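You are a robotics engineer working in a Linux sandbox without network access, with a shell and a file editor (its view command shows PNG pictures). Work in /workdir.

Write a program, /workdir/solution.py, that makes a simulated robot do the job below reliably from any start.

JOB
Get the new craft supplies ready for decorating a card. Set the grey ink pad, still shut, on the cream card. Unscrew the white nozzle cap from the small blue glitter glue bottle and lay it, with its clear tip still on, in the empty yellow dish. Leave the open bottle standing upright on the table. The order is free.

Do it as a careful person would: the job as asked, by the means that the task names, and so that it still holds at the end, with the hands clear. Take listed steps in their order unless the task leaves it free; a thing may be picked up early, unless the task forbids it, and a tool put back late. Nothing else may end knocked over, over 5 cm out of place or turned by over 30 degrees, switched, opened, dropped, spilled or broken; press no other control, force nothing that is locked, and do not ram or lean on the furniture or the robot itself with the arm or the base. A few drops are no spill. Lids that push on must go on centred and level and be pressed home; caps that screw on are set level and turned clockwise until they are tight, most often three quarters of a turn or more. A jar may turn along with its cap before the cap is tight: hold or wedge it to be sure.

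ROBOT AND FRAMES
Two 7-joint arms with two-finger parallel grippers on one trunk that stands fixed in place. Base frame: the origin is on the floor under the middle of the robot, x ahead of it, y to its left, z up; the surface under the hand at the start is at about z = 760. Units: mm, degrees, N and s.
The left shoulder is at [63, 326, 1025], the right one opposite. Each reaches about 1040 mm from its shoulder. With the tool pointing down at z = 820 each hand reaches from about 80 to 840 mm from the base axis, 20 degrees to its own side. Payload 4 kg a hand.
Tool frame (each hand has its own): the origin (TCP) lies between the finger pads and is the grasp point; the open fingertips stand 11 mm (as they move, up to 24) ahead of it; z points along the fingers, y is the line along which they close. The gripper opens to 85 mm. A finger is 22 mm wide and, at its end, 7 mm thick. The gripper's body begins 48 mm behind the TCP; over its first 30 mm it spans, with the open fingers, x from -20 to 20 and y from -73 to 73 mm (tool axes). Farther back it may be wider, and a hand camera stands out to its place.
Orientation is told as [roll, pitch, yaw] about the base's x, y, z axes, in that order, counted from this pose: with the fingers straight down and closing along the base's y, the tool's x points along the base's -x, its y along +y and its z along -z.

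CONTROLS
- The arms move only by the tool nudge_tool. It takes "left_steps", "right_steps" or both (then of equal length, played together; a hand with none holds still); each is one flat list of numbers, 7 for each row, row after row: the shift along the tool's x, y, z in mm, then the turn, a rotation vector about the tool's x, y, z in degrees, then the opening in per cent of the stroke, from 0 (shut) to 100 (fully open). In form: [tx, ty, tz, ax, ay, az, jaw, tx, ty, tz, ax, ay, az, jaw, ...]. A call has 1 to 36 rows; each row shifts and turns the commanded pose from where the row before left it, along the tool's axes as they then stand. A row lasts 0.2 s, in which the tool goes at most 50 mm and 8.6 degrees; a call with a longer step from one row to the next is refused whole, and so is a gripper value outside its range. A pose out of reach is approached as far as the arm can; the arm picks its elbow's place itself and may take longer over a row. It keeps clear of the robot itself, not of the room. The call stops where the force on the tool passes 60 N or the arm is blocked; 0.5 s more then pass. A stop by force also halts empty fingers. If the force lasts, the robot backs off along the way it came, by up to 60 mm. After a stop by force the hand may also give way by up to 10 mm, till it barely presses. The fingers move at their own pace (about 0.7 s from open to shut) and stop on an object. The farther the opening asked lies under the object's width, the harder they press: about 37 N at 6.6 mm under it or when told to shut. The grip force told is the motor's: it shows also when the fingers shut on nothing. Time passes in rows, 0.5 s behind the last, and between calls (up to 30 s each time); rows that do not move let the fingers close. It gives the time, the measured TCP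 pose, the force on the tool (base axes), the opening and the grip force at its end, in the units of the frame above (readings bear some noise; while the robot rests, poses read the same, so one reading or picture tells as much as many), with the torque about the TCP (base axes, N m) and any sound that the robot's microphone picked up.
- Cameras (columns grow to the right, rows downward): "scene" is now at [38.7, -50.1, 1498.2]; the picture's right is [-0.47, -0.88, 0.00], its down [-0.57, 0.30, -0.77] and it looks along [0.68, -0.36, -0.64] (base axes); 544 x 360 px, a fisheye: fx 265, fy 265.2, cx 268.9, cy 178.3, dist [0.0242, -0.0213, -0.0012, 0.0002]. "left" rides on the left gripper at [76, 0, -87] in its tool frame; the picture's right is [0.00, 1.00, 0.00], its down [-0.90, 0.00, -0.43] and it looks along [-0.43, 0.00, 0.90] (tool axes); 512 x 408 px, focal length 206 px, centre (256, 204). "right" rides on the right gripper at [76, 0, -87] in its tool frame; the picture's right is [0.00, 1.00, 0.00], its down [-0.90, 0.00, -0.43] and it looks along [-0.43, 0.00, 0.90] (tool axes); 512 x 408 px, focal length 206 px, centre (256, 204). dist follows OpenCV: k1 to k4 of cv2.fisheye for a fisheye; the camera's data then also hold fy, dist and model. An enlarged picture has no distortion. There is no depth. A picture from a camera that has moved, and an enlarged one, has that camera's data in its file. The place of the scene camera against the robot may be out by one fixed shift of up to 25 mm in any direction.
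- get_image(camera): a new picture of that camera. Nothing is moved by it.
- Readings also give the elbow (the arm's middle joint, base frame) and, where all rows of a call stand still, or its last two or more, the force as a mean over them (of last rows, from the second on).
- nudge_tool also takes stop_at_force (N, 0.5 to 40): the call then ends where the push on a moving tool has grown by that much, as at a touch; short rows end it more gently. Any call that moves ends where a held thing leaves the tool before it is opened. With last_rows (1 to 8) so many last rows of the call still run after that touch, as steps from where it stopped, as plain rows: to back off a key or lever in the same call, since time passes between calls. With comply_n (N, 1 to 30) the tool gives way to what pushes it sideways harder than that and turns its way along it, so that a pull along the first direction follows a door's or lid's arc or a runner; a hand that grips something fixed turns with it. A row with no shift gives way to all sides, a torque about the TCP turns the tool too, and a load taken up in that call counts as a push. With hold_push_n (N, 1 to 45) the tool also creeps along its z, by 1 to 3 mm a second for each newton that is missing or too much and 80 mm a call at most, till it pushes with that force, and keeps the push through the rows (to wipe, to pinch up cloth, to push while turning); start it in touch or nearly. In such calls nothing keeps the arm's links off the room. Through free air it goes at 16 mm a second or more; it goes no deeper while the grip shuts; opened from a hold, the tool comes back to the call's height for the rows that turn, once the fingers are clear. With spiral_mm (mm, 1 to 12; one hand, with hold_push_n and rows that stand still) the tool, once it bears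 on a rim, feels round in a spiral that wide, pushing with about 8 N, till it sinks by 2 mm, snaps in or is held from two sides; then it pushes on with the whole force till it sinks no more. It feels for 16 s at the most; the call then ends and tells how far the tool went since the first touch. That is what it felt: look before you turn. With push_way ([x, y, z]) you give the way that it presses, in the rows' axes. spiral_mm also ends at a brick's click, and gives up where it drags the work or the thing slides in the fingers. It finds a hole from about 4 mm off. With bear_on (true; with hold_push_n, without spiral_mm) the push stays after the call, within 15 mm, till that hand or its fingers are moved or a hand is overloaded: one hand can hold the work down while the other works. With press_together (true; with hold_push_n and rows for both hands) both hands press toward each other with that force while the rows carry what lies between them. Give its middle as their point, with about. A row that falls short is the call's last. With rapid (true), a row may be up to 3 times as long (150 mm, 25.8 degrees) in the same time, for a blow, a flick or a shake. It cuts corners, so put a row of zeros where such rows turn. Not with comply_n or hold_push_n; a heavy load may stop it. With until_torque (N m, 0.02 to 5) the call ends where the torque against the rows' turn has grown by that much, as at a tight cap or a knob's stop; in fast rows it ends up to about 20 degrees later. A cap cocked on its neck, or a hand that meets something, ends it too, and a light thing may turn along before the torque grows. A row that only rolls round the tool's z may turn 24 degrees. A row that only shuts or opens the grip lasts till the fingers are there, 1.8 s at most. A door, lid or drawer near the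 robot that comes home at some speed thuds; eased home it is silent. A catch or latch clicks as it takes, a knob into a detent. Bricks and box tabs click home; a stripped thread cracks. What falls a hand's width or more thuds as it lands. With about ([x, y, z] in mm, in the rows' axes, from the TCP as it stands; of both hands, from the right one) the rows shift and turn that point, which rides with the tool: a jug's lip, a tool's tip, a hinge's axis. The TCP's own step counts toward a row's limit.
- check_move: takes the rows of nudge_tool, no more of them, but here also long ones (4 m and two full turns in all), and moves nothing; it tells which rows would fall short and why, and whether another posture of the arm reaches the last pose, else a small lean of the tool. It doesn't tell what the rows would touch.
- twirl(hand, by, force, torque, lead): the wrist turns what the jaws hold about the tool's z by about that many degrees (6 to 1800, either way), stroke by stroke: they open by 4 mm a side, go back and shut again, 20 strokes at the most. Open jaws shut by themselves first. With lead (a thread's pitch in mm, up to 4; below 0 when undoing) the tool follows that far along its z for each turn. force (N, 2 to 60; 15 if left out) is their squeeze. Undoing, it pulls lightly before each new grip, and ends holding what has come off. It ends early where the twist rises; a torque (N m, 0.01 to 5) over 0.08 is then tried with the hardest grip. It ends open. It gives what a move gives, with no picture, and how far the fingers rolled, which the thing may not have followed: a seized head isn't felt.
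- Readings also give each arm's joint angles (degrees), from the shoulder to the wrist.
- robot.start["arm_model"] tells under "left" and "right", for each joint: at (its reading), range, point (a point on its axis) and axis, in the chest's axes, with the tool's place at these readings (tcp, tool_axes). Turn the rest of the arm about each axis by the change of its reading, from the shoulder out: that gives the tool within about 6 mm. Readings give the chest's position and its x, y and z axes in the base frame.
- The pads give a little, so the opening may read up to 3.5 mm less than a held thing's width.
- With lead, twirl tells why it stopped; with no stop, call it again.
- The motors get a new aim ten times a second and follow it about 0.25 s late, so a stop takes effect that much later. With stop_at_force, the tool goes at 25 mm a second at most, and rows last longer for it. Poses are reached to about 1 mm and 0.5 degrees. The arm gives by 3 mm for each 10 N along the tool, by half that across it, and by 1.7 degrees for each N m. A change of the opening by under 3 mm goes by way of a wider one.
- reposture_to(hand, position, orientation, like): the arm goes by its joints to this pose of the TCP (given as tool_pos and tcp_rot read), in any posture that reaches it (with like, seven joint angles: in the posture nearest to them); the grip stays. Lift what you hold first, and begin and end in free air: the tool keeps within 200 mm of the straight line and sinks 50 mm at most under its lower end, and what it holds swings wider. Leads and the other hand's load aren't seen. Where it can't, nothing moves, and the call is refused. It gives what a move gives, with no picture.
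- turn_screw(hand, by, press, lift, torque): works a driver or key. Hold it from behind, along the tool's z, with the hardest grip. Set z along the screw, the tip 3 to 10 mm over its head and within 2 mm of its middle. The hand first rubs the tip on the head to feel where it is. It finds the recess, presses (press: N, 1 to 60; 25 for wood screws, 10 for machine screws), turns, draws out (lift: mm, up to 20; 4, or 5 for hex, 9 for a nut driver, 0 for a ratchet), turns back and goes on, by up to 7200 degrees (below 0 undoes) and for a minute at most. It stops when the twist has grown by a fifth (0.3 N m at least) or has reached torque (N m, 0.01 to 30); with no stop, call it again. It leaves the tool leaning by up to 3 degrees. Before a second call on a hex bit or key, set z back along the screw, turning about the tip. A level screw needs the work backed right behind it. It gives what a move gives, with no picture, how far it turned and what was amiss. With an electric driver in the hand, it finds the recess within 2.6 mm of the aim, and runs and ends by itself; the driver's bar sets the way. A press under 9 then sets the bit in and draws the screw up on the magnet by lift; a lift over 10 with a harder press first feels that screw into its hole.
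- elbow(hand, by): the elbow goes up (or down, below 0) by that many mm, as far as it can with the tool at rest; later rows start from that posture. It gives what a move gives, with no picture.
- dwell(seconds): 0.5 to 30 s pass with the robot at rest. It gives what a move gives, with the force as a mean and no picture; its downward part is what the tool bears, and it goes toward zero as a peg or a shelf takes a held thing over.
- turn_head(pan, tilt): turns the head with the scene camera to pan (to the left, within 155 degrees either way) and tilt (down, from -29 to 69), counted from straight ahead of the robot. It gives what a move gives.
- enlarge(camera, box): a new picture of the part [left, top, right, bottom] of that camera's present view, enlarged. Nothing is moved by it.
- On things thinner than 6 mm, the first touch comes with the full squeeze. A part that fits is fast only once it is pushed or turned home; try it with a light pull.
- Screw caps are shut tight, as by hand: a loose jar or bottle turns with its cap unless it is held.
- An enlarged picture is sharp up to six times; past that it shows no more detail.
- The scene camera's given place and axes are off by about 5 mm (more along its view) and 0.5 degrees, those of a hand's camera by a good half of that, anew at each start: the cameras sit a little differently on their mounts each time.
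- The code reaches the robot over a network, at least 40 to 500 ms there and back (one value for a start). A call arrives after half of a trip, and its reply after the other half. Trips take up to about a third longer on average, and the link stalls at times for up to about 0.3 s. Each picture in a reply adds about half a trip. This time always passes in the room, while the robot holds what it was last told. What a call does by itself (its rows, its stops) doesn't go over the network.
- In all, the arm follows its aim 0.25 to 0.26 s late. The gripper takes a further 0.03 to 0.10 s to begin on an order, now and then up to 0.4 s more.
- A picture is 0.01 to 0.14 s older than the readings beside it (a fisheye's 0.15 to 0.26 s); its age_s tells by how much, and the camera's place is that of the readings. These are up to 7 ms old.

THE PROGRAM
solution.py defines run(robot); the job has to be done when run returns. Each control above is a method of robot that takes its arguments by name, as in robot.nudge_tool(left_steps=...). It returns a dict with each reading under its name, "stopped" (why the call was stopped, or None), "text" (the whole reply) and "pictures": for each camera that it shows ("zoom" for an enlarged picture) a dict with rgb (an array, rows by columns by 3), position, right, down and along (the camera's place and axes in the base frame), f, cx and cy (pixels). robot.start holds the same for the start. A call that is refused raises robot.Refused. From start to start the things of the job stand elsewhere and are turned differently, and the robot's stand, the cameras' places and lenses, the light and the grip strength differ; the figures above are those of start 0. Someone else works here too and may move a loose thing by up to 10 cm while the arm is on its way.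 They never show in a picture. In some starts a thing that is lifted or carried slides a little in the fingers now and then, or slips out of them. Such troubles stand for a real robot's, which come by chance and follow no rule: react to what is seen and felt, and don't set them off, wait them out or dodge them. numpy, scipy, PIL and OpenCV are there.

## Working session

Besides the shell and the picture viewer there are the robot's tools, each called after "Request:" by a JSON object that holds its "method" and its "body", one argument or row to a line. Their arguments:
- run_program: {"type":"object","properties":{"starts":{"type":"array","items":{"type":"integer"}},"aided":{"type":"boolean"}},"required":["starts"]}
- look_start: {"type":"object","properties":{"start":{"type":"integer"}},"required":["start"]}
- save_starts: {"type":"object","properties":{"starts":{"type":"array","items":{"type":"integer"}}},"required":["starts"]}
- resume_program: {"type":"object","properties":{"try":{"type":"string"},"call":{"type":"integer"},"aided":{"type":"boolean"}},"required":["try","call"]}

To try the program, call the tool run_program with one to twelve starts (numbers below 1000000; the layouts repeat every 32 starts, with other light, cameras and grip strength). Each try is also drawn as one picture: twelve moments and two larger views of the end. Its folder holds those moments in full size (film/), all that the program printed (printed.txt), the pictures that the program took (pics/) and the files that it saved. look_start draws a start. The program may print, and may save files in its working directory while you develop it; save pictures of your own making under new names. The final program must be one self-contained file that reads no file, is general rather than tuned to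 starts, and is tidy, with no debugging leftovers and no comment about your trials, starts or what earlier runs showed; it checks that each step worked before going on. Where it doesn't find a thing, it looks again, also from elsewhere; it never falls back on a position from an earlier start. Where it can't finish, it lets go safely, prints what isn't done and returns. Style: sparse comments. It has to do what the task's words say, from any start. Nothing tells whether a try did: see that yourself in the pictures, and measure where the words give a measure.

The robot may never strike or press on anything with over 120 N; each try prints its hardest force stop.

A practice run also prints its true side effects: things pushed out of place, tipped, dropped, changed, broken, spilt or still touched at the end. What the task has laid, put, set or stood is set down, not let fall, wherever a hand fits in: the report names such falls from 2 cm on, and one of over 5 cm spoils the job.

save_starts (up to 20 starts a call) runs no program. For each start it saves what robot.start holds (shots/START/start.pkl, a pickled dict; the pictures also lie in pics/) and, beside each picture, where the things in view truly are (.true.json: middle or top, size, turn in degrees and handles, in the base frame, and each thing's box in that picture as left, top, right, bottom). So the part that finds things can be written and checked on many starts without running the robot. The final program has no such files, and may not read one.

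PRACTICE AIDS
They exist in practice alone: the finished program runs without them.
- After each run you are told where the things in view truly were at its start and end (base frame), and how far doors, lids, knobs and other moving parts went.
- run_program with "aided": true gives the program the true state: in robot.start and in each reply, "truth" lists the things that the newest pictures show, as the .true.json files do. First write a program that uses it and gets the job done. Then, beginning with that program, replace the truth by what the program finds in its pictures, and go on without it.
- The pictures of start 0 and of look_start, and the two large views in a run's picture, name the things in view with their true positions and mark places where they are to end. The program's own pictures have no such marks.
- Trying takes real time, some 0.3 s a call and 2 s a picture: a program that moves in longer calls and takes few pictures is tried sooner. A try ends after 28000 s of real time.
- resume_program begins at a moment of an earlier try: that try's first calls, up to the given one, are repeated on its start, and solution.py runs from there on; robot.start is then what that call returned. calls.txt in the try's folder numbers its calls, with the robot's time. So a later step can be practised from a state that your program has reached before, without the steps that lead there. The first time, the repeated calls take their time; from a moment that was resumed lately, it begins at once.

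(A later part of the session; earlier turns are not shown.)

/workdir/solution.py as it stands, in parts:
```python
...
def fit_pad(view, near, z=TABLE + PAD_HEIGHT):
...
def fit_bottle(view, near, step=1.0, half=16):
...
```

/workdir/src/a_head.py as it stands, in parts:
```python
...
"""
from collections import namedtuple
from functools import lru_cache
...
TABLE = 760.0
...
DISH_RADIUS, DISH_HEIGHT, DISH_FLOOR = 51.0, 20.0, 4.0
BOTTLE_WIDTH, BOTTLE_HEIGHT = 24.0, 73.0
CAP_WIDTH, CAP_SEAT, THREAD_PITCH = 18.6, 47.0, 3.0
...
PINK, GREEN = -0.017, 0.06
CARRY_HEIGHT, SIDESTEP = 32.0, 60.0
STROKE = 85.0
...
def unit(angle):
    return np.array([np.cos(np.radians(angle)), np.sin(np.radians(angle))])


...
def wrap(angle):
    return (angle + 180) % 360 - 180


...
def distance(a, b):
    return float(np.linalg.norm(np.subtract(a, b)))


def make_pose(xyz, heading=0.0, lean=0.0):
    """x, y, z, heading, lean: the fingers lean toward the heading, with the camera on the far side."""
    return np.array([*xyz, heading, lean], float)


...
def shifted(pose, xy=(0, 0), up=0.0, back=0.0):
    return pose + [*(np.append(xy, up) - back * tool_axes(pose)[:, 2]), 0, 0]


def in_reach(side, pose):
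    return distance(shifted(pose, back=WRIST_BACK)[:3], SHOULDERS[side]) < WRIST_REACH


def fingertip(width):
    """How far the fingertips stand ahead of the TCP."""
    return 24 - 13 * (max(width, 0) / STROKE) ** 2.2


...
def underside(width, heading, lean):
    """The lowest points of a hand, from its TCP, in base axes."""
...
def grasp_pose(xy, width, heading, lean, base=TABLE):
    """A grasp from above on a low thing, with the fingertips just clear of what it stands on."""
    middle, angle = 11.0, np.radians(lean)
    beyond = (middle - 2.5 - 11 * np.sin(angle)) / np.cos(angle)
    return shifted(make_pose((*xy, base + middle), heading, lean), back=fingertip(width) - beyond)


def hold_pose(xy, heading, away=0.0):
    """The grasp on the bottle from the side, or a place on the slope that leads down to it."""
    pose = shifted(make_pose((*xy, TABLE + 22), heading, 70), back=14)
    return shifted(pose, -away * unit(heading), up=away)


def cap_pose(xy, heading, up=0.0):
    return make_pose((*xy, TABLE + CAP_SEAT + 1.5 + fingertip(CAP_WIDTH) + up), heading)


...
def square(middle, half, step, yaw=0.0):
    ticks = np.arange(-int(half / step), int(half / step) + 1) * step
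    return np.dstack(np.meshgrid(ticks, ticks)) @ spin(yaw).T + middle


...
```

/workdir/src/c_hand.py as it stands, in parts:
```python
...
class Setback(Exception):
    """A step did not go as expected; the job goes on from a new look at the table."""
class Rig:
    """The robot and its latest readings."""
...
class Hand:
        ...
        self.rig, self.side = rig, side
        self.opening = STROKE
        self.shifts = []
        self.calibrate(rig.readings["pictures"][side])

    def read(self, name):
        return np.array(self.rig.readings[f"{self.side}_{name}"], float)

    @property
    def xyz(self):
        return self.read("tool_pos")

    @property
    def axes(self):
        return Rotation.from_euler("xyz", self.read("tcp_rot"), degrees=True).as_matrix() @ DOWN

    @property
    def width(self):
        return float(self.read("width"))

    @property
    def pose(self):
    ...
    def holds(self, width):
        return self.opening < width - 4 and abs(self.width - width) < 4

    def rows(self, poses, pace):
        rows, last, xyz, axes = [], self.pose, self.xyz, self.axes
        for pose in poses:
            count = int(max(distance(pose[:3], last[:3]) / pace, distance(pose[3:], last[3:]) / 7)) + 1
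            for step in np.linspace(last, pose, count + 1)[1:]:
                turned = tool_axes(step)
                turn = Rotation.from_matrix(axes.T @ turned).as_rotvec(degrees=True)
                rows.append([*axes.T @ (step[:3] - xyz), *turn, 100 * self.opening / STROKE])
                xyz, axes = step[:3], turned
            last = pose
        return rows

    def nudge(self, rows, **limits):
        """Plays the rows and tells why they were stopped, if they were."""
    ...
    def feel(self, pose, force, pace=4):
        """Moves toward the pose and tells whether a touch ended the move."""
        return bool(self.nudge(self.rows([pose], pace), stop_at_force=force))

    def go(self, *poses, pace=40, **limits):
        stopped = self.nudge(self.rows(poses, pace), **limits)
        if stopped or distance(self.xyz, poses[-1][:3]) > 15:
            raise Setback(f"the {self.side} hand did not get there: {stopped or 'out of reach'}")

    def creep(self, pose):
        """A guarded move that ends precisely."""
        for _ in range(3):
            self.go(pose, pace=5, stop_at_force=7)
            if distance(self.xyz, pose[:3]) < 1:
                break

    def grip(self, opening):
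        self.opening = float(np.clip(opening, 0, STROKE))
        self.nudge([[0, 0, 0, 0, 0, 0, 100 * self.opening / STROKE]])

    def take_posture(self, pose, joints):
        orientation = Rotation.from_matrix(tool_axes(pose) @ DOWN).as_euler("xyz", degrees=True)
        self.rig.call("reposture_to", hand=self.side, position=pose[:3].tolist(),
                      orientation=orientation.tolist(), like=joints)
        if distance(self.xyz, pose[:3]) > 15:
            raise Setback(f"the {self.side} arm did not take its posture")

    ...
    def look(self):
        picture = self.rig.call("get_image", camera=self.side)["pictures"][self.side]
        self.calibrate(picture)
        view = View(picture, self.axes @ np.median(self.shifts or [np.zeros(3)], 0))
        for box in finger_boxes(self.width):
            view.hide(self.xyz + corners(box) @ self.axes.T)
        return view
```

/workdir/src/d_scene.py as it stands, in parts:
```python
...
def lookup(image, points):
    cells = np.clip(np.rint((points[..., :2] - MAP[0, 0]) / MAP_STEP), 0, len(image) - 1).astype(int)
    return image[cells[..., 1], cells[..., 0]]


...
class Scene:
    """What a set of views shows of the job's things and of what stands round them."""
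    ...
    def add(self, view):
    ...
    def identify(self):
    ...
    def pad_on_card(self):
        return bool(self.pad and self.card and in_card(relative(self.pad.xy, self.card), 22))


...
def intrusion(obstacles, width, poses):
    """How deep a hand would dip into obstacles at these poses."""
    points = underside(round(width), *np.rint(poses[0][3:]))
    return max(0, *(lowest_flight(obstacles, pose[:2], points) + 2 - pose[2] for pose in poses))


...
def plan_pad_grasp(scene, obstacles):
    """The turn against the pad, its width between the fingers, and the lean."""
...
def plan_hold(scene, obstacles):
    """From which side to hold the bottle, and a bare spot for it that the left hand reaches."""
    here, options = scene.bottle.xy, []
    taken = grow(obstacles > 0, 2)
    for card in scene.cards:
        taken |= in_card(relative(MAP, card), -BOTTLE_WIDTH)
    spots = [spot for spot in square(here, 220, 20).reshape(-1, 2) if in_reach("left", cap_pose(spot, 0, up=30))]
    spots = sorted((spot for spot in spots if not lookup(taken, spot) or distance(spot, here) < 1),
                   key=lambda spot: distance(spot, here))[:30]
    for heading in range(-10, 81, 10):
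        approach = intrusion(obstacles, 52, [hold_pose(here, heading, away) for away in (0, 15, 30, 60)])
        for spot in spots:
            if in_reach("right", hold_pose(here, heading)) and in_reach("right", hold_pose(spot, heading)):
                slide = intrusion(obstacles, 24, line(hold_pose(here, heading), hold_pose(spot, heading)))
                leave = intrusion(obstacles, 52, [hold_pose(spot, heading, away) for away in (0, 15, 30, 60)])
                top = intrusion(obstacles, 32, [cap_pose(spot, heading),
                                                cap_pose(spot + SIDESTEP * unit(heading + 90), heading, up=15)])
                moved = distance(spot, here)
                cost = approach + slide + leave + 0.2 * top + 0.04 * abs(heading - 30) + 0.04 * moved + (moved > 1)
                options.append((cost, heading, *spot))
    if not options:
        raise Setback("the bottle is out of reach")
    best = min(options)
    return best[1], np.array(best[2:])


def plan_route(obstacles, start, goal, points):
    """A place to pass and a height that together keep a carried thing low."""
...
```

View /workdir/tmp/a.png

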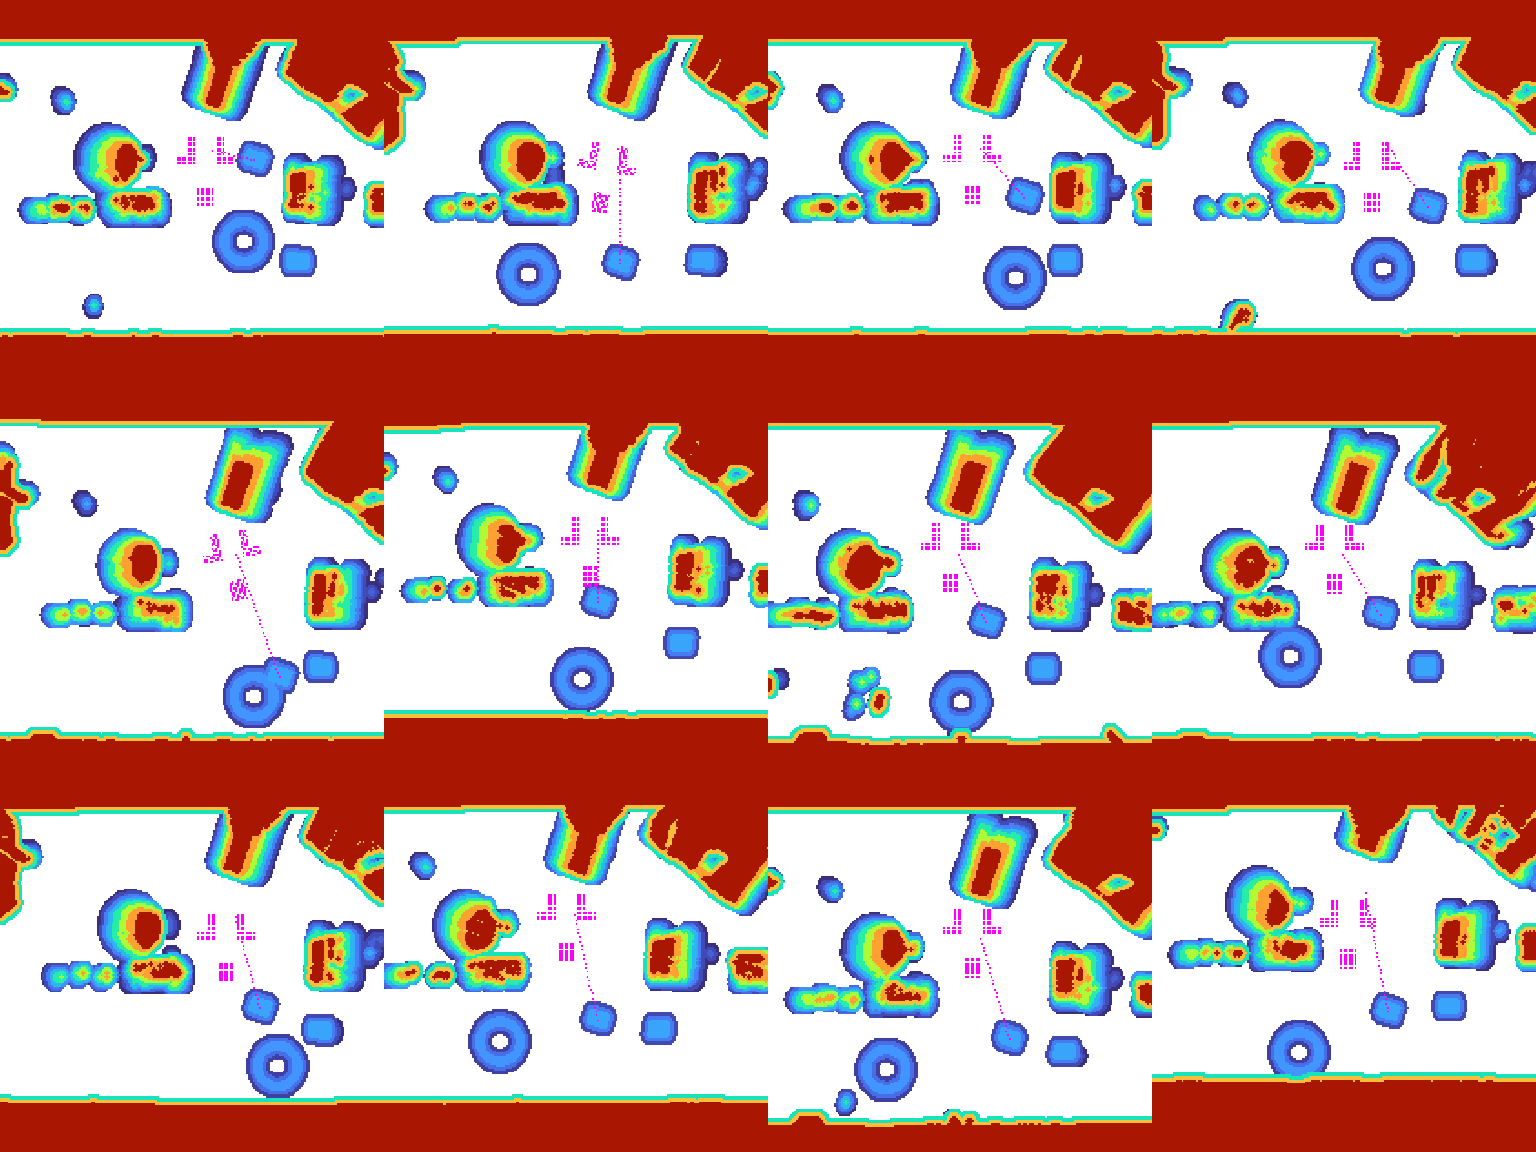

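```bash
cd /workdir && python - <<'E'
s=open('src/d_scene.py').read()
s=s.replace('''                top = intrusion(obstacles, 32, [cap_pose(spot, heading),
                                                cap_pose(spot + SIDESTEP * unit(heading + 90), heading, up=15)])
''','').replace(" + 0.2 * top","").replace("abs(heading - 30)","abs(heading - 25)")
s+='''

def plan_spot_on_card(obstacles, card, pose_at, width):
    """Near the card's middle, where the pad and the opening fingers have room."""
    def cost(spot):
        pose = pose_at(spot)
        crowded = lookup(obstacles, square(spot, 24, 8)).max()
        return (intrusion(obstacles, width + 16, [pose]) + crowded + 0.1 * distance(spot, card.xy)
                + 100 * (not in_reach("left", shifted(pose, up=CARRY_HEIGHT))))

    return min(square(card.xy, 18, 6, card.yaw).reshape(-1, 2), key=cost)
'''
open('src/d_scene.py','w').write(s)
E
cat > src/e_job.py <<'E'


# ---------------------------------------------------------------- the job

LOOKOUTS = [make_pose((450, 270, 1010)), make_pose((430, -70, 1010)), make_pose((610, -70, 1010), 0, 22),
            make_pose((520, 100, 1010), 0, 10), make_pose((610, 250, 1010), 0, 22)]
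MORE_LOOKOUTS = [make_pose((x, y, 930), 0, lean) for x, y, lean in
                 ((700, 160, 25), (680, -60, 30), (540, -120, 10), (540, 60, 0), (400, -120, 0), (380, 80, 0),
                  (380, 280, 0), (540, 300, 0))]
LEFT_WAIT, RIGHT_WAIT = make_pose((520, 330, 1010)), make_pose((640, -350, 1030), 10, 65)
POSTURES = {"left": [-10, 20, -30, 95, 10, 70, -25], "right": [-10, 25, -15, 125, 0, -35, 5]}
TRAVEL_HEIGHT = TABLE + 180

# What the left hand holds: its width between the fingers, its radius, and its foot as seen from the TCP.
Load = namedtuple("Load", "width radius foot")


def recheck_pad(view, pad):
    found = fit_pad(view, pad.xy)
    if found.score < 0.55 or found.tint > GREEN or distance(found.xy, pad.xy) > 12 or abs(wrap(found.yaw - pad.yaw)) > 15:
        raise Setback("the ink pad is not where it was")
    return found


def recheck_bottle(view, xy, capped=True):
    state = 0 if capped else 1
    found = fit_bottle(view, xy)[state]
    fits = fit_bottle(view, found.xy, 0.5, 3)
    if fits[state].score < max(0.3, fits[1 - state].score) or distance(found.xy, xy) > 12:
        raise Setback(f"no {'capped' if capped else 'open'} bottle stands where it was")
    return fits[state].xy


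def recheck_flat(view, thing, finder):
    found = [t for t in finder(view, thing.xy, 220) if distance(t.xy, thing.xy) < 130 and t.tint > PINK]
    return max(found, key=lambda t: t.score, default=None)


class Job:
    def __init__(self, robot):
        rig = Rig(robot)
        self.left, self.right = Hand(rig, "left"), Hand(rig, "right")
        self.ready = set()
        self.scene = self.load = None
        self.cap_off = False

    # ---- looking and standing back

    def get_ready(self):
        for hand, pose in ((self.right, RIGHT_WAIT), (self.left, LOOKOUTS[0])):
            if hand.side not in self.ready:
                try:
                    hand.take_posture(pose, POSTURES[hand.side])
                except Setback:
                    hand.go(shifted(hand.pose, (20, np.sign(pose[1]) * 60), up=20))
                    raise
                self.ready.add(hand.side)

    def survey(self):
        self.scene = scene = Scene()
        self.look_from(LOOKOUTS)
        if not (scene.pad and scene.card and scene.dish and scene.bottle):
            self.look_from(MORE_LOOKOUTS)
        if scene.card and not scene.pad_on_card() and scene.cards[-1].tint > scene.card.tint + PINK:
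            self.look_from([make_pose((*card.xy - (50, 0), TRAVEL_HEIGHT - 30), 0, 15) for card in scene.cards])
        return scene

    def look_from(self, poses):
        for pose in poses:
            if in_reach("left", pose):
                self.travel(pose)
                self.scene.add(self.left.look())
        self.scene.identify()

    def travel(self, pose):
        start = self.left.pose
        self.left.go(*(shifted(p, up=max(TRAVEL_HEIGHT - p[2], 0)) for p in (start, pose)), pose)

    def stand_back(self):
        """Leaves both hands empty and clear, with nothing let fall."""
        if self.load and self.left.holds(self.load.width):
            self.put_aside()
        self.load = None
        if self.left.xyz[2] < TRAVEL_HEIGHT - 40:
            self.left.grip(max(self.left.opening, self.left.width + 14 * (self.left.opening < self.left.width - 2)))
            self.left.feel(shifted(self.left.pose, back=15), 10)
            self.left.nudge(self.left.rows([shifted(self.left.pose, back=90)], 30))
        if "right" in self.ready and distance(self.right.xyz, RIGHT_WAIT[:3]) > 20:
            self.left.go(shifted(self.left.pose, 100 * unit(self.right.pose[3] + 90), up=20), LEFT_WAIT)
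            self.release_bottle()
            self.park_right()
        self.left.grip(STROKE)

    def put_aside(self):
        left, load = self.left, self.load
        obstacles = self.scene.obstacles()
        spots = sorted(square(left.xyz[:2] + load.foot[:2], 160, 20).reshape(-1, 2),
                       key=lambda spot: distance(spot, left.xyz[:2]))
        poses = (self.rest_pose(spot) for spot in spots if not lookup(obstacles, square(spot, 40, 8)).any())
        pose = next((pose for pose in poses if in_reach("left", shifted(pose, up=CARRY_HEIGHT))), None)
        if pose is not None and distance(self.right.xyz, RIGHT_WAIT[:3]) < 20:
            self.carry(pose, obstacles)
        self.set_down(self.rest_pose(left.xyz[:2] + load.foot[:2]))

    # ---- carrying with the left hand

    def take(self, width, radius, foot):
        self.left.grip(width - 12)
        if not self.left.holds(width):
            raise Setback(f"the fingers closed to {self.left.width:.0f} mm, not to {width:.0f}")
        self.load = Load(width, radius, foot - self.left.xyz)

    def check_load(self):
        if not self.left.holds(self.load.width):
            raise Setback("the thing has slipped out of the fingers")

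    def rest_pose(self, xy, base=TABLE):
        """Where the left hand is when its load stands at xy."""
        return make_pose(np.append(xy, base) - self.load.foot, *self.left.pose[3:])

    def carry(self, rest, obstacles):
        start, goal = self.left.pose, shifted(rest, up=CARRY_HEIGHT)
        rim = [self.load.foot + (*self.load.radius * unit(angle), 0) for angle in range(0, 360, 20)]
        points = np.vstack([underside(round(self.load.width), *np.rint(goal[3:])), rim])
        via, z = plan_route(obstacles, start, goal, points)
        self.left.go(*(make_pose((*xy, z), *goal[3:]) for xy in (start[:2], via, goal[:2])), pace=20)
        self.check_load()

    def deliver(self, target, finder, rest_at, obstacles):
        """Carries the load to a card or dish, following it if it has been moved, and sets it down."""
        ahead = unit(self.left.pose[3])
        for _ in range(4):
            for back in (50, 150, -60):
                lookout = shifted(rest_at(target), -back * ahead)
                if in_reach("left", shifted(lookout, up=CARRY_HEIGHT)):
                    self.carry(lookout, obstacles)
                    found = recheck_flat(self.left.look(), target, finder)
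                    if found:
                        break
            else:
                break
            target = found
            self.carry(rest_at(target), obstacles)
            found = recheck_flat(self.left.look(), target, finder)
            if found and distance(found.xy, target.xy) < 15:
                return self.set_down(rest_at(target))
        raise Setback("the place to set it down is not where it was")

    def set_down(self, rest):
        self.left.feel(shifted(rest, up=-8), 3, pace=3)
        self.left.grip(self.load.width + 16)
        self.load = None
        self.left.go(shifted(self.left.pose, back=80), pace=20)
        self.left.grip(STROKE)

    # ---- the ink pad

    def move_pad(self):
        scene, left = self.scene, self.left
        pad, obstacles = scene.pad, scene.obstacles(without=scene.pad)
        turn, width, lean = plan_pad_grasp(scene, obstacles)

        def grasp(back=0.0):
            return shifted(grasp_pose(pad.xy, width, wrap(pad.yaw + turn), lean), back=back)

        left.grip(width + 20)
        self.travel(grasp(back=80))
        pad = recheck_pad(left.look(), pad)
        left.go(grasp(back=45), pace=15)
        left.creep(grasp())
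        pad = recheck_pad(left.look(), pad)
        left.creep(grasp())
        self.take(width, 26, np.append(pad.xy, TABLE))

        def rest_at(card):
            return self.rest_pose(plan_spot_on_card(obstacles, card, self.rest_pose, width))

        self.deliver(scene.card, find_cards, rest_at, obstacles)

    # ---- the bottle and its cap

    def open_bottle(self):
        scene, left, right = self.scene, self.left, self.right
        xy = scene.bottle.xy
        heading, spot = plan_hold(scene, scene.obstacles(without=scene.bottle))
        self.travel(LEFT_WAIT)
        for away in (150, 60):
            right.go(hold_pose(xy, heading, away))
            xy = recheck_bottle(right.look(), xy)
        right.grip(52)
        right.go(hold_pose(xy, heading, 40), pace=10)
        xy = self.take_bottle(xy, heading)
        if distance(spot, scene.bottle.xy) > 1:
            right.go(shifted(right.pose, up=3), shifted(hold_pose(spot, heading), up=3), pace=10)
            right.feel(shifted(right.pose, up=-10), 3, pace=2)
            right.grip(52)
            xy = self.take_bottle(spot, heading)
        xy = self.unscrew(xy, heading)
        left.go(shifted(left.pose, SIDESTEP * unit(heading + 90)), pace=15)
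        self.release_bottle()
        self.park_right()
        scene.bottle = scene.bottle._replace(xy=xy)
        self.lay_cap()

    def take_bottle(self, xy, heading):
        right = self.right
        right.creep(hold_pose(xy, heading))
        xy = recheck_bottle(right.look(), xy)
        right.creep(hold_pose(xy, heading))
        right.grip(BOTTLE_WIDTH - 14)
        if not right.holds(BOTTLE_WIDTH):
            raise Setback("the right hand has no hold of the bottle")
        return xy

    def unscrew(self, xy, heading):
        """Turns the cap a quarter at a time, until a light pull lifts it off."""
        left = self.left
        left.grip(40)
        above = cap_pose(xy, heading, up=45)
        left.go(shifted(above, 110 * unit(heading + 110), up=50), shifted(above, 30 * unit(heading + 110)), above)
        xy = recheck_bottle(left.look(), xy)
        left.grip(32)
        left.go(cap_pose(xy, heading - 45, up=40))
        rise = THREAD_PITCH / 4
        for stroke in range(10):
            up = min(stroke, 4) * rise
            left.creep(cap_pose(xy, heading - 45, up))
            left.grip(CAP_WIDTH - 12)
            if not (left.holds(CAP_WIDTH) and self.right.holds(BOTTLE_WIDTH)):
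                raise Setback("the hands have no hold of the cap and the bottle")
            if left.nudge([[0, 0, -rise / 10, 0, 0, -9, left.percent]] * 10):
                raise Setback("the hand met something while it turned the cap")
            if not left.feel(shifted(left.pose, up=7), 5, pace=1.5) and not left.feel(cap_pose(xy, heading + 45, 16), 5):
                self.cap_off = True
                self.load = Load(CAP_WIDTH, 10, np.array([0, 0, -1.5 - fingertip(CAP_WIDTH)]))
                self.check_load()
                return xy
            left.go(cap_pose(xy, heading + 45, up + rise), pace=3)
            left.grip(32)
            left.go(cap_pose(xy, heading - 45, up + rise))
        raise Setback("the cap does not come off")

    def release_bottle(self):
        right = self.right
        if right.xyz[2] < TABLE + 60:
            if right.opening < BOTTLE_WIDTH:
                right.feel(shifted(right.pose, up=-8), 3, pace=2)
            right.grip(52)
            right.go(shifted(right.pose, -60 * unit(right.pose[3]), up=60), pace=15)

    def park_right(self):
        right = self.right
        pose = right.pose
        right.go(shifted(pose, -80 * unit(pose[3] + 30), up=max(TRAVEL_HEIGHT + 20 - pose[2], 0)), RIGHT_WAIT)
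        right.grip(STROKE)

    def lay_cap(self):
        scene, left = self.scene, self.left
        self.check_load()
        left.go(make_pose(left.xyz, -20))
        self.deliver(scene.dish, find_dishes, lambda dish: self.rest_pose(dish.xy, TABLE + DISH_FLOOR),
                     scene.obstacles())
        self.cap_laid = True

    # ---- what is left

    def open_steps(self):
        """What is not done, each with the step that would do it, if its things have been found."""
        scene, steps = self.scene, {}
        if not scene.pad_on_card():
            steps["the grey ink pad is not on the cream card"] = scene.pad and scene.card and self.move_pad
        if not self.cap_off:
            steps["the cap is not off the bottle"] = scene.bottle and scene.dish and self.open_bottle
        return steps


def run(robot):
    job, tries = Job(robot), Counter()
    missing = ["the table was not looked over"]
    for _ in range(14):
        try:
            job.get_ready()
            job.stand_back()
            job.survey()
            missing = job.open_steps()
            name = next((name for name, step in missing.items() if step and tries[name] < 5), None)
            if name is None:
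                break
            tries[name] += 1
            missing[name]()
        except Setback as why:
            print(f"Setback: {why}.")
    print("Not done: " + "; ".join(missing) + "." if missing else "Done.")
E
sed -i 's/^from collections import namedtuple/from collections import Counter, namedtuple/' src/a_head.py
python - <<'E'
s=open('/workdir/src/c_hand.py').read()
s=s.replace("100 * self.opening / STROKE]","self.percent]")
s=s.replace('''    @property
    def pose(self):''','''    @property
    def percent(self):
        return 100 * self.opening / STROKE

    @property
    def pose(self):''')
open('/workdir/src/c_hand.py','w').write(s)
E
cat > tmp/dev.py <<'E'


# ---- development log
import pickle, inspect, traceback
_LOG = open("dev.txt", "w")
_call, _look, _survey = Rig.call, Hand.look, Job.survey
_STATE = dict(n=0, views=[], truth={})
_KEEP = ("ink pad", "ink pad lid", "card blank", "glitter glue bottle", "sorting dish", "nozzle cap")
def _f(a): return ",".join("%.1f" % x for x in np.ravel(a))
def _logged(self, control, **k):
    where = ">".join(f.function for f in inspect.stack()[1:6][::-1] if not f.function.startswith(("_", "<")))
    reply = _call(self, control, **k)
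    _STATE["n"] += 1
    side = k.get("camera") or k.get("hand") or ("left" if "left_steps" in k else "right")
    r = self.readings
    text = f"{_STATE['n']} {where} {side[0]}"
    if control != "get_image":
        text += f" t{r['time']} p {_f(r[side + '_tool_pos'])} r {_f(r[side + '_tcp_rot'])} F {_f(r[side + '_ft_force'])} T {r[side + '_wrist_torque'][2]} w {r[side + '_width']}"
        if reply.get("stopped"): text += " STOP " + reply["stopped"][:110]
        text += "".join(" SOUND " + l for l in reply["text"].split("\n") if "sound" in l.lower() or "heard" in l.lower())
    for t in reply.get("truth", []):
        if t["name"] in _KEEP or "tip" in t["name"]:
            c = np.array(t.get("centre", t.get("top")), float)
            old = _STATE["truth"].setdefault(t["name"], [])
            if not any(np.linalg.norm(c - o) < 3 for o in old):
                old.append(c)
                text += f" [{t['name']} {c.astype(int).tolist()} y{t.get('yaw')} t{t.get('tilt')}]"
    _STATE["last"] = reply.get("truth")
    print(text, file=_LOG, flush=True)
    return reply
def _looked(self):
    v = _look(self)
    where = ">".join(f.function for f in inspect.stack()[1:3][::-1])
    with open("views.pkl", "ab") as f:
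        pickle.dump(v.__dict__ | dict(rgb=np.uint8(v.rgb), n=_STATE["n"], where=where, truth=_STATE["last"], pose=self.pose), f)
    return v
def _surveyed(self):
    s = _survey(self)
    text = "SCENE " + " ".join(f"{k}={t and (_f(t.xy), round(float(t.yaw)), round(float(t.score), 2), round(float(t.tint), 3))}" for k in ("pad", "card", "dish", "bottle", "cap") for t in [getattr(s, k, None)]) + f" capped={s.capped} views={len(s.views)}"
    print(text, file=_LOG, flush=True)
    return s
def _setback(self, *a):
    Exception.__init__(self, *a)
    print("SETBACK", *a, file=_LOG, flush=True)
Rig.call, Hand.look, Job.survey, Setback.__init__ = _logged, _looked, _surveyed, _setback
E
cat > build.sh <<'E'
#!/bin/sh
cd /workdir && cat src/[a-e]_*.py "$@" > solution.py && python -c "import ast;ast.parse(open('solution.py').read())" && wc -l solution.py
E
chmod +x build.sh && ./build.sh tmp/dev.py
```

```text
1029 solution.py
```

Request:
{"method": "run_program", "body": {
  "starts": [0,7],
  "aided": true
}}

```text
start 0: the program ran to its end; ended at 205 s after 120 calls; force stops 0; side effects: none; picture: runs/011_start0/film.png
truly, at the start (base frame, mm): ink pad middle [680.0, 33.0, 769.0], turned -108.0 degrees; card blank middle [659.0, -60.0, 760.0], turned -93.0 degrees; glitter glue bottle middle [739.0, 52.0, 787.0], turned -32.0 degrees; sorting dish top [476.0, -32.0, 764.0], turned 132.0 degrees; ink pad lid middle [430.0, -150.0, 777.0], turned -90.0 degrees; tassel pack lid middle [572.0, -187.0, 769.0], turned to -0.0 degrees (shut 0.0, open 168.0); tassel chain middle [555.0, -204.0, 764.0], turned to 0.0 degrees (shut 0.0, open 75.0); tassel chain middle [555.0, -176.0, 764.0], turned to 0.0 degrees (shut 0.0, open 75.0); tassel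 chain middle [558.0, -195.0, 764.0], turned to 0.0 degrees (shut 0.0, open 75.0); tassel chain middle [556.0, -213.0, 764.0], turned to 0.0 degrees (shut 0.0, open 75.0); tassel chain middle [553.0, -222.0, 764.0], turned to 0.0 degrees (shut 0.0, open 75.0); tassel chain middle [557.0, -156.0, 764.0], turned to 0.0 degrees (shut 0.0, open 75.0); tassel chain middle [573.0, -204.0, 764.0], turned to 0.0 degrees (shut 0.0, open 75.0); tassel chain middle [574.0, -177.0, 764.0], turned to 0.0 degrees (shut 0.0, open 75.0); tassel chain middle [576.0, -186.0, 764.0], turned to 0.0 degrees (shut 0.0, open 75.0); tassel chain middle [577.0, -195.0, 764.0], turned to 0.0 degrees (shut 0.0, open 75.0)
truly, at the end (base frame, mm): ink pad middle [659.0, -62.0, 770.0], turned -108.0 degrees; card blank middle [659.0, -60.0, 760.0], turned -93.0 degrees; glitter glue bottle middle [691.0, 81.0, 787.0], turned -23.0 degrees; sorting dish top [476.0, -32.0, 764.0], turned 132.0 degrees; beaded stick pin middle [568.0, 257.0, 812.0], turned -90.0 degrees; beaded stick pin middle [567.0, 227.0, 812.0], turned -90.0 degrees; beaded stick pin middle [568.0, 197.0, 812.0], turned -90.0 degrees; flower charm middle [637.0, 252.0, 766.0], turned -61.0 degrees; charm dish middle [655.0, 262.0, 770.0], turned -90.0 degrees; leaf charm middle [644.0, 282.0, 765.0], turned -151.0 degrees; heart charm middle [665.0, 244.0, 765.0], turned 29.0 degrees; stick pin stand middle [552.0, 212.0, 780.0], turned -90.0 degrees; charm stand middle [558.0, -370.0, 826.0], turned -90.0 degrees; star charm middle [673.0, 272.0, 765.0], turned 119.0 degrees; rubber stamp middle [545.0, 325.0, 774.0], turned -84.0 degrees; stick pin blank middle [635.0, 196.0, 763.0], turned -90.0 degrees
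truly, parts that move: tassel pack lid turns from 0 (shut) to 168 (open) degrees: -0 at the start, -0 to -0 on the way, -0 at the end; tassel chain turns from 0 (shut) to 75 (open) degrees: 0 at the start, 0 to 0 on the way, 0 at the end; tassel chain turns from 0 (shut) to 75 (open) degrees: 0 at the start, 0 to 0 on the way, 0 at the end; tassel chain turns from 0 (shut) to 75 (open) degrees: 0 at the start, 0 to 0 on the way, 0 at the end; tassel chain turns from 0 (shut) to 75 (open) degrees: 0 at the start, 0 to 0 on the way, 0 at the end; tassel chain turns from 0 (shut) to 75 (open) degrees: 0 at the start, 0 to 0 on the way, 0 at the end; tassel chain turns from 0 (shut) to 75 (open) degrees: 0 at the start, 0 to 0 on the way, 0 at the end; tassel chain turns from 0 (shut) to 75 (open) degrees: 0 at the start, 0 to 0 on the way, 0 at the end
Setback: the left hand did not get there: out of reach.
Done.

start 7: the program ran to its end; ended at 239 s after 145 calls; force stops 0; side effects: ink pad tipped; picture: runs/011_start7/film.png
truly, at the start (base frame, mm): ink pad middle [630.0, -17.0, 769.0], turned -108.0 degrees; card blank middle [360.0, -112.0, 760.0], turned 53.0 degrees; glitter glue bottle middle [689.0, 2.0, 787.0], turned -32.0 degrees; sorting dish top [314.0, -55.0, 765.0], turned 99.0 degrees; beaded stick pin middle [518.0, 147.0, 812.0], turned -90.0 degrees; beaded stick pin middle [518.0, 177.0, 812.0], turned -90.0 degrees; beaded stick pin middle [518.0, 207.0, 812.0], turned -90.0 degrees; tassel pack lid middle [522.0, -237.0, 769.0], turned to -0.0 degrees (shut 0.0, open 168.0); tassel chain middle [507.0, -206.0, 764.0], turned to 0.0 degrees (shut 0.0, open 75.0); tassel chain middle [509.0, -215.0, 764.0],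 turned to 0.0 degrees (shut 0.0, open 75.0); tassel chain middle [526.0, -207.0, 764.0], turned to 0.0 degrees (shut 0.0, open 75.0); tassel chain middle [529.0, -198.0, 764.0], turned to 0.0 degrees (shut 0.0, open 75.0); tassel chain middle [505.0, -226.0, 764.0], turned to 0.0 degrees (shut 0.0, open 75.0); tassel chain middle [527.0, -216.0, 764.0], turned to 0.0 degrees (shut 0.0, open 75.0); tassel chain middle [524.0, -227.0, 764.0], turned to 0.0 degrees (shut 0.0, open 75.0); tassel chain middle [526.0, -236.0, 764.0], turned to 0.0 degrees (shut 0.0, open 75.0)
truly, at the end (base frame, mm): ink pad middle [428.0, -46.0, 774.0], turned -85.0 degrees; card blank middle [360.0, -112.0, 760.0], turned 53.0 degrees; glitter glue bottle middle [679.0, 51.0, 787.0], turned -36.0 degrees; sorting dish top [314.0, -55.0, 765.0], turned 99.0 degrees; beaded stick pin middle [518.0, 207.0, 812.0], turned -90.0 degrees; beaded stick pin middle [518.0, 177.0, 812.0], turned -90.0 degrees; rubber stamp middle [499.0, 323.0, 774.0], turned -98.0 degrees; rubber stamp middle [495.0, 275.0, 774.0], turned -84.0 degrees; rubber stamp middle [495.0, 371.0, 774.0], turned -87.0 degrees; beaded stick pin middle [518.0, 147.0, 812.0], turned -90.0 degrees; leaf charm middle [594.0, 232.0, 765.0], turned -151.0 degrees; card blank middle [615.0, 340.0, 760.0], turned -94.0 degrees; flower charm middle [587.0, 202.0, 766.0], turned -61.0 degrees; charm dish middle [605.0, 212.0, 770.0], turned -90.0 degrees; star charm middle [623.0, 222.0, 765.0], turned 119.0 degrees; heart charm middle [615.0, 194.0, 765.0], turned 29.0 degrees
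truly, parts that move: tassel pack lid turns from 0 (shut) to 168 (open) degrees: -0 at the start, -0 to -0 on the way, -0 at the end; tassel chain turns from 0 (shut) to 75 (open) degrees: 0 at the start, 0 to 0 on the way, 0 at the end; tassel chain turns from 0 (shut) to 75 (open) degrees: 0 at the start, 0 to 0 on the way, 0 at the end; tassel chain turns from 0 (shut) to 75 (open) degrees: 0 at the start, 0 to 0 on the way, 0 at the end; tassel chain turns from 0 (shut) to 75 (open) degrees: 0 at the start, 0 to 0 on the way, 0 at the end; tassel chain turns from 0 (shut) to 75 (open) degrees: 0 at the start, 0 to 0 on the way, 0 at the end; tassel chain turns from 0 (shut) to 75 (open) degrees: 0 at the start, 0 to 0 on the way, 0 at the end; tassel chain turns from 0 (shut) to 75 (open) degrees: 0 at the start, 0 to 0 on the way, 0 at the end
Setback: the left hand did not get there: stopped in row 18 (left hand): the held thing left the tool; the commanded pose is now the measured one.
Setback: the left hand did not get there: out of reach.
Not done: the grey ink pad is not on the cream card.
```

```bash
cd /workdir && sed -n '14,105p' runs/011_start0/dev.txt | sed 's/nudge //; s/>nudge//; s/>call//; s/stopped in row/row/; s/the force on the tool changed by as much as was asked.*/touch/' | cut -c1-190
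```

```text
SCENE pad=('679.8,32.9', 253, 2.39, -0.017) card=('658.0,-60.0', 90, 2.78, 0.0) dish=('476.0,-32.0', 0, 3.63, 0.063) bottle=('738.6,52.3', 0, 2.09, 0.0) cap=None capped=True views=5
14 run>move_pad>grip>l t36.7 p 611.3,249.6,1010.6 r -0.1,21.9,179.8 F -0.7,0.1,-0.1 T 0.01 w 62.6
15 run>move_pad>travel>go>l t39.4 p 660.5,39.3,864.3 r -0.4,12.2,163.1 F 0.0,0.4,0.0 T 0.03 w 62.6
16 run>move_pad>look l
17 run>move_pad>go>l t41.0 p 667.5,35.6,829.5 r 0.1,12.0,161.8 F 1.2,0.5,0.2 T 0.01 w 62.6
18 run>move_pad>creep>go>l t43.6 p 677.8,33.1,784.1 r 0.1,12.0,161.9 F -0.3,-0.1,0.3 T 0.03 w 62.6
19 run>move_pad>creep>go>l t44.5 p 675.9,33.7,785.7 r 0.1,12.0,162.4 F 0.5,0.4,-1.0 T -0.02 w 62.6
20 run>move_pad>look l
21 run>move_pad>creep>go>l t45.7 p 678.0,34.1,786.3 r 0.1,12.0,161.8 F 0.4,0.9,-0.6 T 0.01 w 62.6
22 run>move_pad>creep>go>l t46.6 p 676.0,33.8,784.6 r 0.1,11.9,161.8 F -1.3,0.1,-0.2 T 0.0 w 62.6
23 run>move_pad>creep>go>l t47.5 p 677.1,33.2,786.1 r -0.4,12.1,162.3 F -0.4,-0.5,0.0 T -0.01 w 62.6
24 run>move_pad>take>grip>l t48.8 p 677.3,33.3,786.4 r -0.4,12.1,162.3 F -0.8,-0.5,0.9 T -0.03 w 41.8
25 move_pad>deliver>carry>go>l t51.3 p 606.6,-43.7,818.8 r 0.0,11.9,162.4 F 0.2,-0.1,0.0 T -0.02 w 41.8 [ink pad [609, -44, 801] y-108.0 t0] [ink pad lid [609, -44, 810] y-108.0 t0]
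26 run>move_pad>deliver>look l
27 move_pad>deliver>carry>go>l t53.8 p 655.7,-62.4,817.8 r 0.1,12.1,162.3 F 0.5,-0.3,0.0 T -0.02 w 41.8 [ink pad [658, -63, 800] y-108.0 t0] [ink pad lid [658, -63, 809] y-108.0 t0]
28 run>move_pad>deliver>look l
29 move_pad>deliver>set_down>feel>l t57.7 p 655.9,-61.1,786.9 r 0.1,12.1,162.3 F 0.5,0.9,-0.3 T -0.01 w 41.8 STOP row 14 (left hand): touch
30 move_pad>deliver>set_down>grip>l t58.7 p 655.9,-61.1,786.9 r 0.1,12.1,162.3 F 0.4,-0.8,0.3 T -0.02 w 58.0
31 move_pad>deliver>set_down>go>l t60.3 p 639.5,-56.0,865.1 r 0.1,12.1,162.3 F -0.8,0.0,-0.8 T 0.0 w 58.0
32 move_pad>deliver>set_down>grip>l t61.6 p 639.6,-56.3,865.4 r 0.1,12.1,162.3 F -0.8,-0.2,0.1 T 0.0 w 85.3
33 run>stand_back>grip>l t62.5 p 639.6,-56.3,865.4 r 0.1,12.1,162.3 F 0.4,-0.4,-0.5 T 0.02 w 85.3
34 run>stand_back>feel>l t64.0 p 637.3,-54.8,879.7 r 0.2,12.2,162.3 F -0.7,-0.4,-0.6 T -0.01 w 85.3
35 run>stand_back>l t65.5 p 619.4,-50.4,967.9 r -0.3,12.2,162.2 F -0.5,0.2,-0.2 T 0.04 w 85.3
36 run>stand_back>grip>l t66.4 p 619.8,-50.4,967.7 r -0.4,12.2,162.2 F -1.1,0.4,0.1 T 0.03 w 85.3
37 survey>look_from>travel>go>l t69.5 p 449.3,270.6,1011.9 r 0.0,-0.1,-180.0 F 0.1,-0.7,-0.7 T 0.01 w 85.3
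38 survey>look_from>look l
39 survey>look_from>travel>go>l t73.7 p 430.1,-69.9,1009.0 r -0.2,-0.2,-180.0 F -0.5,-0.4,0.0 T 0.01 w 85.3
40 survey>look_from>look l
41 survey>look_from>travel>go>l t77.1 p 609.7,-69.3,1010.5 r 0.2,22.2,180.0 F 0.0,1.1,-0.4 T -0.01 w 85.3
42 survey>look_from>look l
43 survey>look_from>travel>go>l t80.4 p 520.7,100.1,1010.0 r -0.1,10.2,179.8 F -0.8,0.0,-0.2 T 0.02 w 85.3
44 survey>look_from>look l
45 survey>look_from>travel>go>l t84.1 p 608.8,249.8,1009.2 r 0.1,21.4,-180.0 F -0.2,0.4,0.1 T 0.01 w 85.3
46 survey>look_from>look l
SCENE pad=('658.4,-62.8', 252, 1.72, -0.013) card=('658.0,-60.0', 90, 2.77, 0.005) dish=('476.0,-32.0', 0, 3.62, 0.064) bottle=('738.6,52.5', 0, 2.19, 0.0) cap=None capped=True views=5
47 run>open_bottle>travel>go>l t88.3 p 520.8,328.9,1010.4 r 0.3,0.5,-180.0 F 0.0,0.3,-0.4 T 0.01 w 85.3
48 run>open_bottle>go>r t91.3 p 576.2,53.1,936.0 r 0.7,69.8,-179.7 F 0.2,-0.1,-0.1 T -0.02 w 85.1
49 run>open_bottle>look r
50 run>open_bottle>go>r t93.3 p 665.3,53.1,847.5 r -0.2,70.0,179.9 F 0.3,-0.6,-0.1 T -0.04 w 85.1
51 run>open_bottle>look r
52 run>open_bottle>grip>r t95.2 p 664.9,53.2,847.8 r -0.3,69.9,179.8 F -0.2,-0.2,0.4 T 0.02 w 52.7
53 run>open_bottle>go>r t96.5 p 685.7,52.2,826.2 r -0.3,70.0,179.8 F -0.8,0.5,0.3 T -0.02 w 52.7
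54 open_bottle>take_bottle>creep>go>r t99.6 p 724.0,51.8,787.4 r 0.5,70.3,-179.4 F 0.1,0.0,-0.1 T 0.03 w 52.7
55 open_bottle>take_bottle>creep>go>r t100.5 p 726.3,52.2,787.0 r -0.3,69.9,179.9 F 0.4,-0.7,-0.2 T -0.09 w 52.7
56 run>open_bottle>take_bottle>look r
57 open_bottle>take_bottle>creep>go>r t101.8 p 725.2,52.7,787.0 r -0.3,69.9,179.4 F 0.0,-0.1,0.4 T 0.02 w 52.7
58 run>open_bottle>take_bottle>grip>r t103.1 p 725.2,52.6,786.7 r -0.2,69.8,179.5 F 0.6,-1.3,0.7 T 0.01 w 23.9
59 run>open_bottle>go>r t104.8 p 685.9,52.4,789.7 r 0.3,70.2,-179.7 F 0.0,0.3,0.1 T 0.02 w 23.9 [glitter glue bottle [699, 53, 791] y-31.0 t0] [nozzle cap [699, 53, 822] y-31.0 t0] [tip cap 
60 run>open_bottle>feel>r t106.4 p 686.1,52.8,786.7 r 0.4,70.2,-179.7 F -0.4,0.6,0.5 T 0.02 w 23.9 STOP row 5 (right hand): touch
61 run>open_bottle>grip>r t107.7 p 685.4,51.9,786.7 r 0.4,70.2,-179.7 F -1.0,0.4,0.7 T 0.0 w 51.5
62 open_bottle>take_bottle>creep>go>r t108.6 p 686.2,52.9,786.7 r 0.3,70.2,-179.7 F -0.1,0.2,1.3 T 0.0 w 51.5
63 run>open_bottle>take_bottle>look r
64 open_bottle>take_bottle>creep>go>r t110.0 p 687.0,52.2,786.7 r -0.3,69.7,179.7 F -0.5,0.3,-0.1 T 0.0 w 51.5
65 run>open_bottle>take_bottle>grip>r t111.2 p 687.0,52.2,786.7 r -0.3,69.7,179.7 F -1.3,-0.6,0.9 T -0.02 w 23.9
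66 run>open_bottle>unscrew>grip>l t112.9 p 520.9,328.9,1010.4 r 0.3,0.4,-180.0 F 0.0,0.0,0.8 T -0.02 w 40.8
67 run>open_bottle>unscrew>go>l t115.8 p 700.8,52.1,877.3 r -0.1,0.1,-179.9 F -0.1,0.2,-0.1 T -0.01 w 40.8
68 run>open_bottle>unscrew>look l
69 run>open_bottle>unscrew>grip>l t117.4 p 700.9,52.4,877.6 r 0.0,0.1,-179.9 F -0.4,-0.9,0.5 T -0.03 w 31.6
70 run>open_bottle>unscrew>go>l t119.5 p 698.4,52.8,871.1 r -0.2,0.0,134.9 F -0.2,-0.4,-0.6 T 0.0 w 31.6
71 open_bottle>unscrew>creep>go>l t121.9 p 697.4,52.7,832.2 r 0.3,0.1,135.1 F 0.3,-0.7,-0.3 T 0.02 w 31.6
72 open_bottle>unscrew>creep>go>l t122.8 p 698.2,52.1,832.3 r -0.2,0.0,135.1 F 0.8,0.3,-0.2 T -0.01 w 31.6
73 run>open_bottle>unscrew>grip>l t124.1 p 699.4,52.2,832.6 r -0.3,0.0,135.1 F 0.7,-0.2,0.4 T 0.03 w 18.6
74 run>open_bottle>unscrew>l t126.8 p 699.2,52.2,833.4 r -0.2,0.1,-135.1 F 1.3,-0.1,-0.8 T 0.01 w 18.6
75 run>open_bottle>unscrew>feel>l t128.7 p 699.5,53.0,836.3 r -0.2,0.1,-135.3 F 0.0,1.0,-0.8 T -0.03 w 18.6 STOP row 5 (left hand): touch
76 run>open_bottle>unscrew>go>l t129.9 p 698.5,52.7,834.3 r 0.3,0.4,-134.8 F 1.0,1.7,2.0 T -0.03 w 18.6
77 run>open_bottle>unscrew>grip>l t131.0 p 698.1,51.7,832.7 r 0.4,-0.1,-134.8 F 0.3,0.3,0.8 T 0.0 w 31.8
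78 run>open_bottle>unscrew>go>l t134.3 p 698.9,52.6,832.7 r 0.0,-0.2,135.0 F 0.5,-0.4,0.2 T 0.03 w 31.8
79 open_bottle>unscrew>creep>go>l t135.2 p 698.7,52.4,832.6 r 0.0,-0.2,135.1 F 0.3,0.0,0.6 T -0.01 w 31.5
80 run>open_bottle>unscrew>grip>l t136.3 p 698.4,53.1,833.1 r -0.2,0.0,135.1 F 0.6,0.8,0.5 T 0.05 w 18.6
81 run>open_bottle>unscrew>l t139.0 p 698.1,52.2,833.7 r 0.3,0.3,-134.8 F -0.3,-0.2,-0.8 T -0.02 w 18.6
82 run>open_bottle>unscrew>feel>l t140.9 p 699.0,52.9,837.9 r -0.1,0.3,-134.9 F -0.5,-0.1,-1.9 T 0.02 w 18.6 STOP row 5 (left hand): touch
83 run>open_bottle>unscrew>go>l t142.0 p 698.6,51.9,835.3 r -0.1,0.3,-134.9 F -0.4,0.2,3.8 T 0.0 w 18.6 [tip cap [699, 53, 833] y149.0 t0] [nozzle cap [699, 53, 825] y149.0 t0]
84 run>open_bottle>unscrew>grip>l t143.1 p 697.6,52.7,832.3 r 0.1,-0.1,-134.9 F -0.5,0.5,0.2 T 0.03 w 32.3
85 run>open_bottle>unscrew>go>l t146.5 p 699.2,52.4,834.1 r -0.2,-0.1,134.7 F -0.3,-0.5,0.5 T 0.0 w 32.3
86 open_bottle>unscrew>creep>go>l t147.4 p 699.2,52.2,833.4 r 0.3,0.1,134.8 F 0.5,-0.1,-0.1 T 0.0 w 32.3
87 run>open_bottle>unscrew>grip>l t148.8 p 699.1,53.0,834.2 r 0.0,0.1,135.3 F 1.7,1.1,1.1 T -0.02 w 18.8
88 run>open_bottle>unscrew>l t151.5 p 699.6,52.8,835.3 r 0.2,-0.1,-134.7 F 2.1,1.8,1.9 T -0.04 w 18.8
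89 run>open_bottle>unscrew>feel>l t153.2 p 699.5,53.6,839.4 r -0.2,0.0,-134.4 F 3.8,2.6,-2.5 T -0.02 w 18.8 [tip cap [699, 53, 839] y-123.0 t1] [nozzle cap [699, 53, 831] y-123.0 t1]
90 run>open_bottle>unscrew>feel>l t154.7 p 699.4,53.6,842.0 r 0.0,0.1,-134.9 F 1.9,0.9,0.7 T 0.0 w 18.8 STOP row 3 (left hand): touch
91 run>open_bottle>unscrew>go>l t156.1 p 699.7,51.6,838.0 r -0.1,-0.2,-135.4 F 0.0,3.0,5.1 T -0.02 w 18.8
92 run>open_bottle>unscrew>grip>l t157.2 p 698.1,50.1,834.7 r -0.1,-0.2,-135.4 F 0.3,-2.4,1.1 T 0.0 w 32.5
93 run>open_bottle>unscrew>go>l t160.4 p 698.7,53.6,835.0 r 0.1,0.0,134.9 F 0.7,0.0,2.1 T 0.01 w 32.5
94 open_bottle>unscrew>creep>go>l t161.4 p 698.3,53.4,834.5 r 0.0,-0.1,135.1 F 0.5,1.6,3.1 T -0.05 w 32.5
95 run>open_bottle>unscrew>grip>l t162.7 p 699.1,53.2,837.2 r -0.2,0.0,135.1 F 0.8,1.4,6.8 T -0.02 w 19.9
96 run>open_bottle>unscrew>l t165.3 p 699.5,53.5,839.8 r 0.2,0.1,-134.8 F 1.6,1.6,7.7 T -0.04 w 19.0
97 run>open_bottle>unscrew>feel>l t167.1 p 699.4,54.0,842.4 r -0.1,0.3,-134.8 F 2.4,1.8,3.0 T -0.02 w 19.0 [nozzle cap [699, 54, 834] y-37.0 t1]
98 run>open_bottle>unscrew>feel>l t168.2 p 699.3,54.1,845.3 r 0.0,0.3,-135.1 F 2.1,4.2,-0.6 T -0.01 w 19.0 [glitter glue bottle [699, 54, 803] y-30.0 t1] [tip cap [699, 54, 846] y-37.0 t1] [
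99 run>open_bottle>go>l t169.7 p 692.0,84.0,848.7 r 1.6,-1.9,-136.4 F 0.5,-28.4,0.0 T 0.01 w 18.3 [glitter glue bottle [691, 81, 807] y-27.0 t1] [tip cap [691, 83, 849] y-32.0 t2] [nozzle ca
SETBACK the left hand did not get there: out of reach
100 stand_back>put_aside>set_down>feel>l t171.1 p 692.7,83.2,847.1 r 0.3,-1.8,-136.3 F 1.0,0.3,1.6 T 0.05 w 18.1 STOP row 3 (left hand): touch
101 stand_back>put_aside>set_down>grip>l t172.2 p 692.6,83.2,846.7 r 0.3,-1.8,-136.3 F 0.5,0.2,0.1 T -0.01 w 35.1 [glitter glue bottle [691, 81, 804] y-26.0 t0]
102 stand_back>put_aside>set_down>go>l t173.7 p 694.4,85.8,926.5 r 0.2,-1.8,-136.3 F -0.3,-0.9,-0.7 T 0.01 w 35.1 [nozzle cap [691, 81, 838] y-31.0 t0]
```

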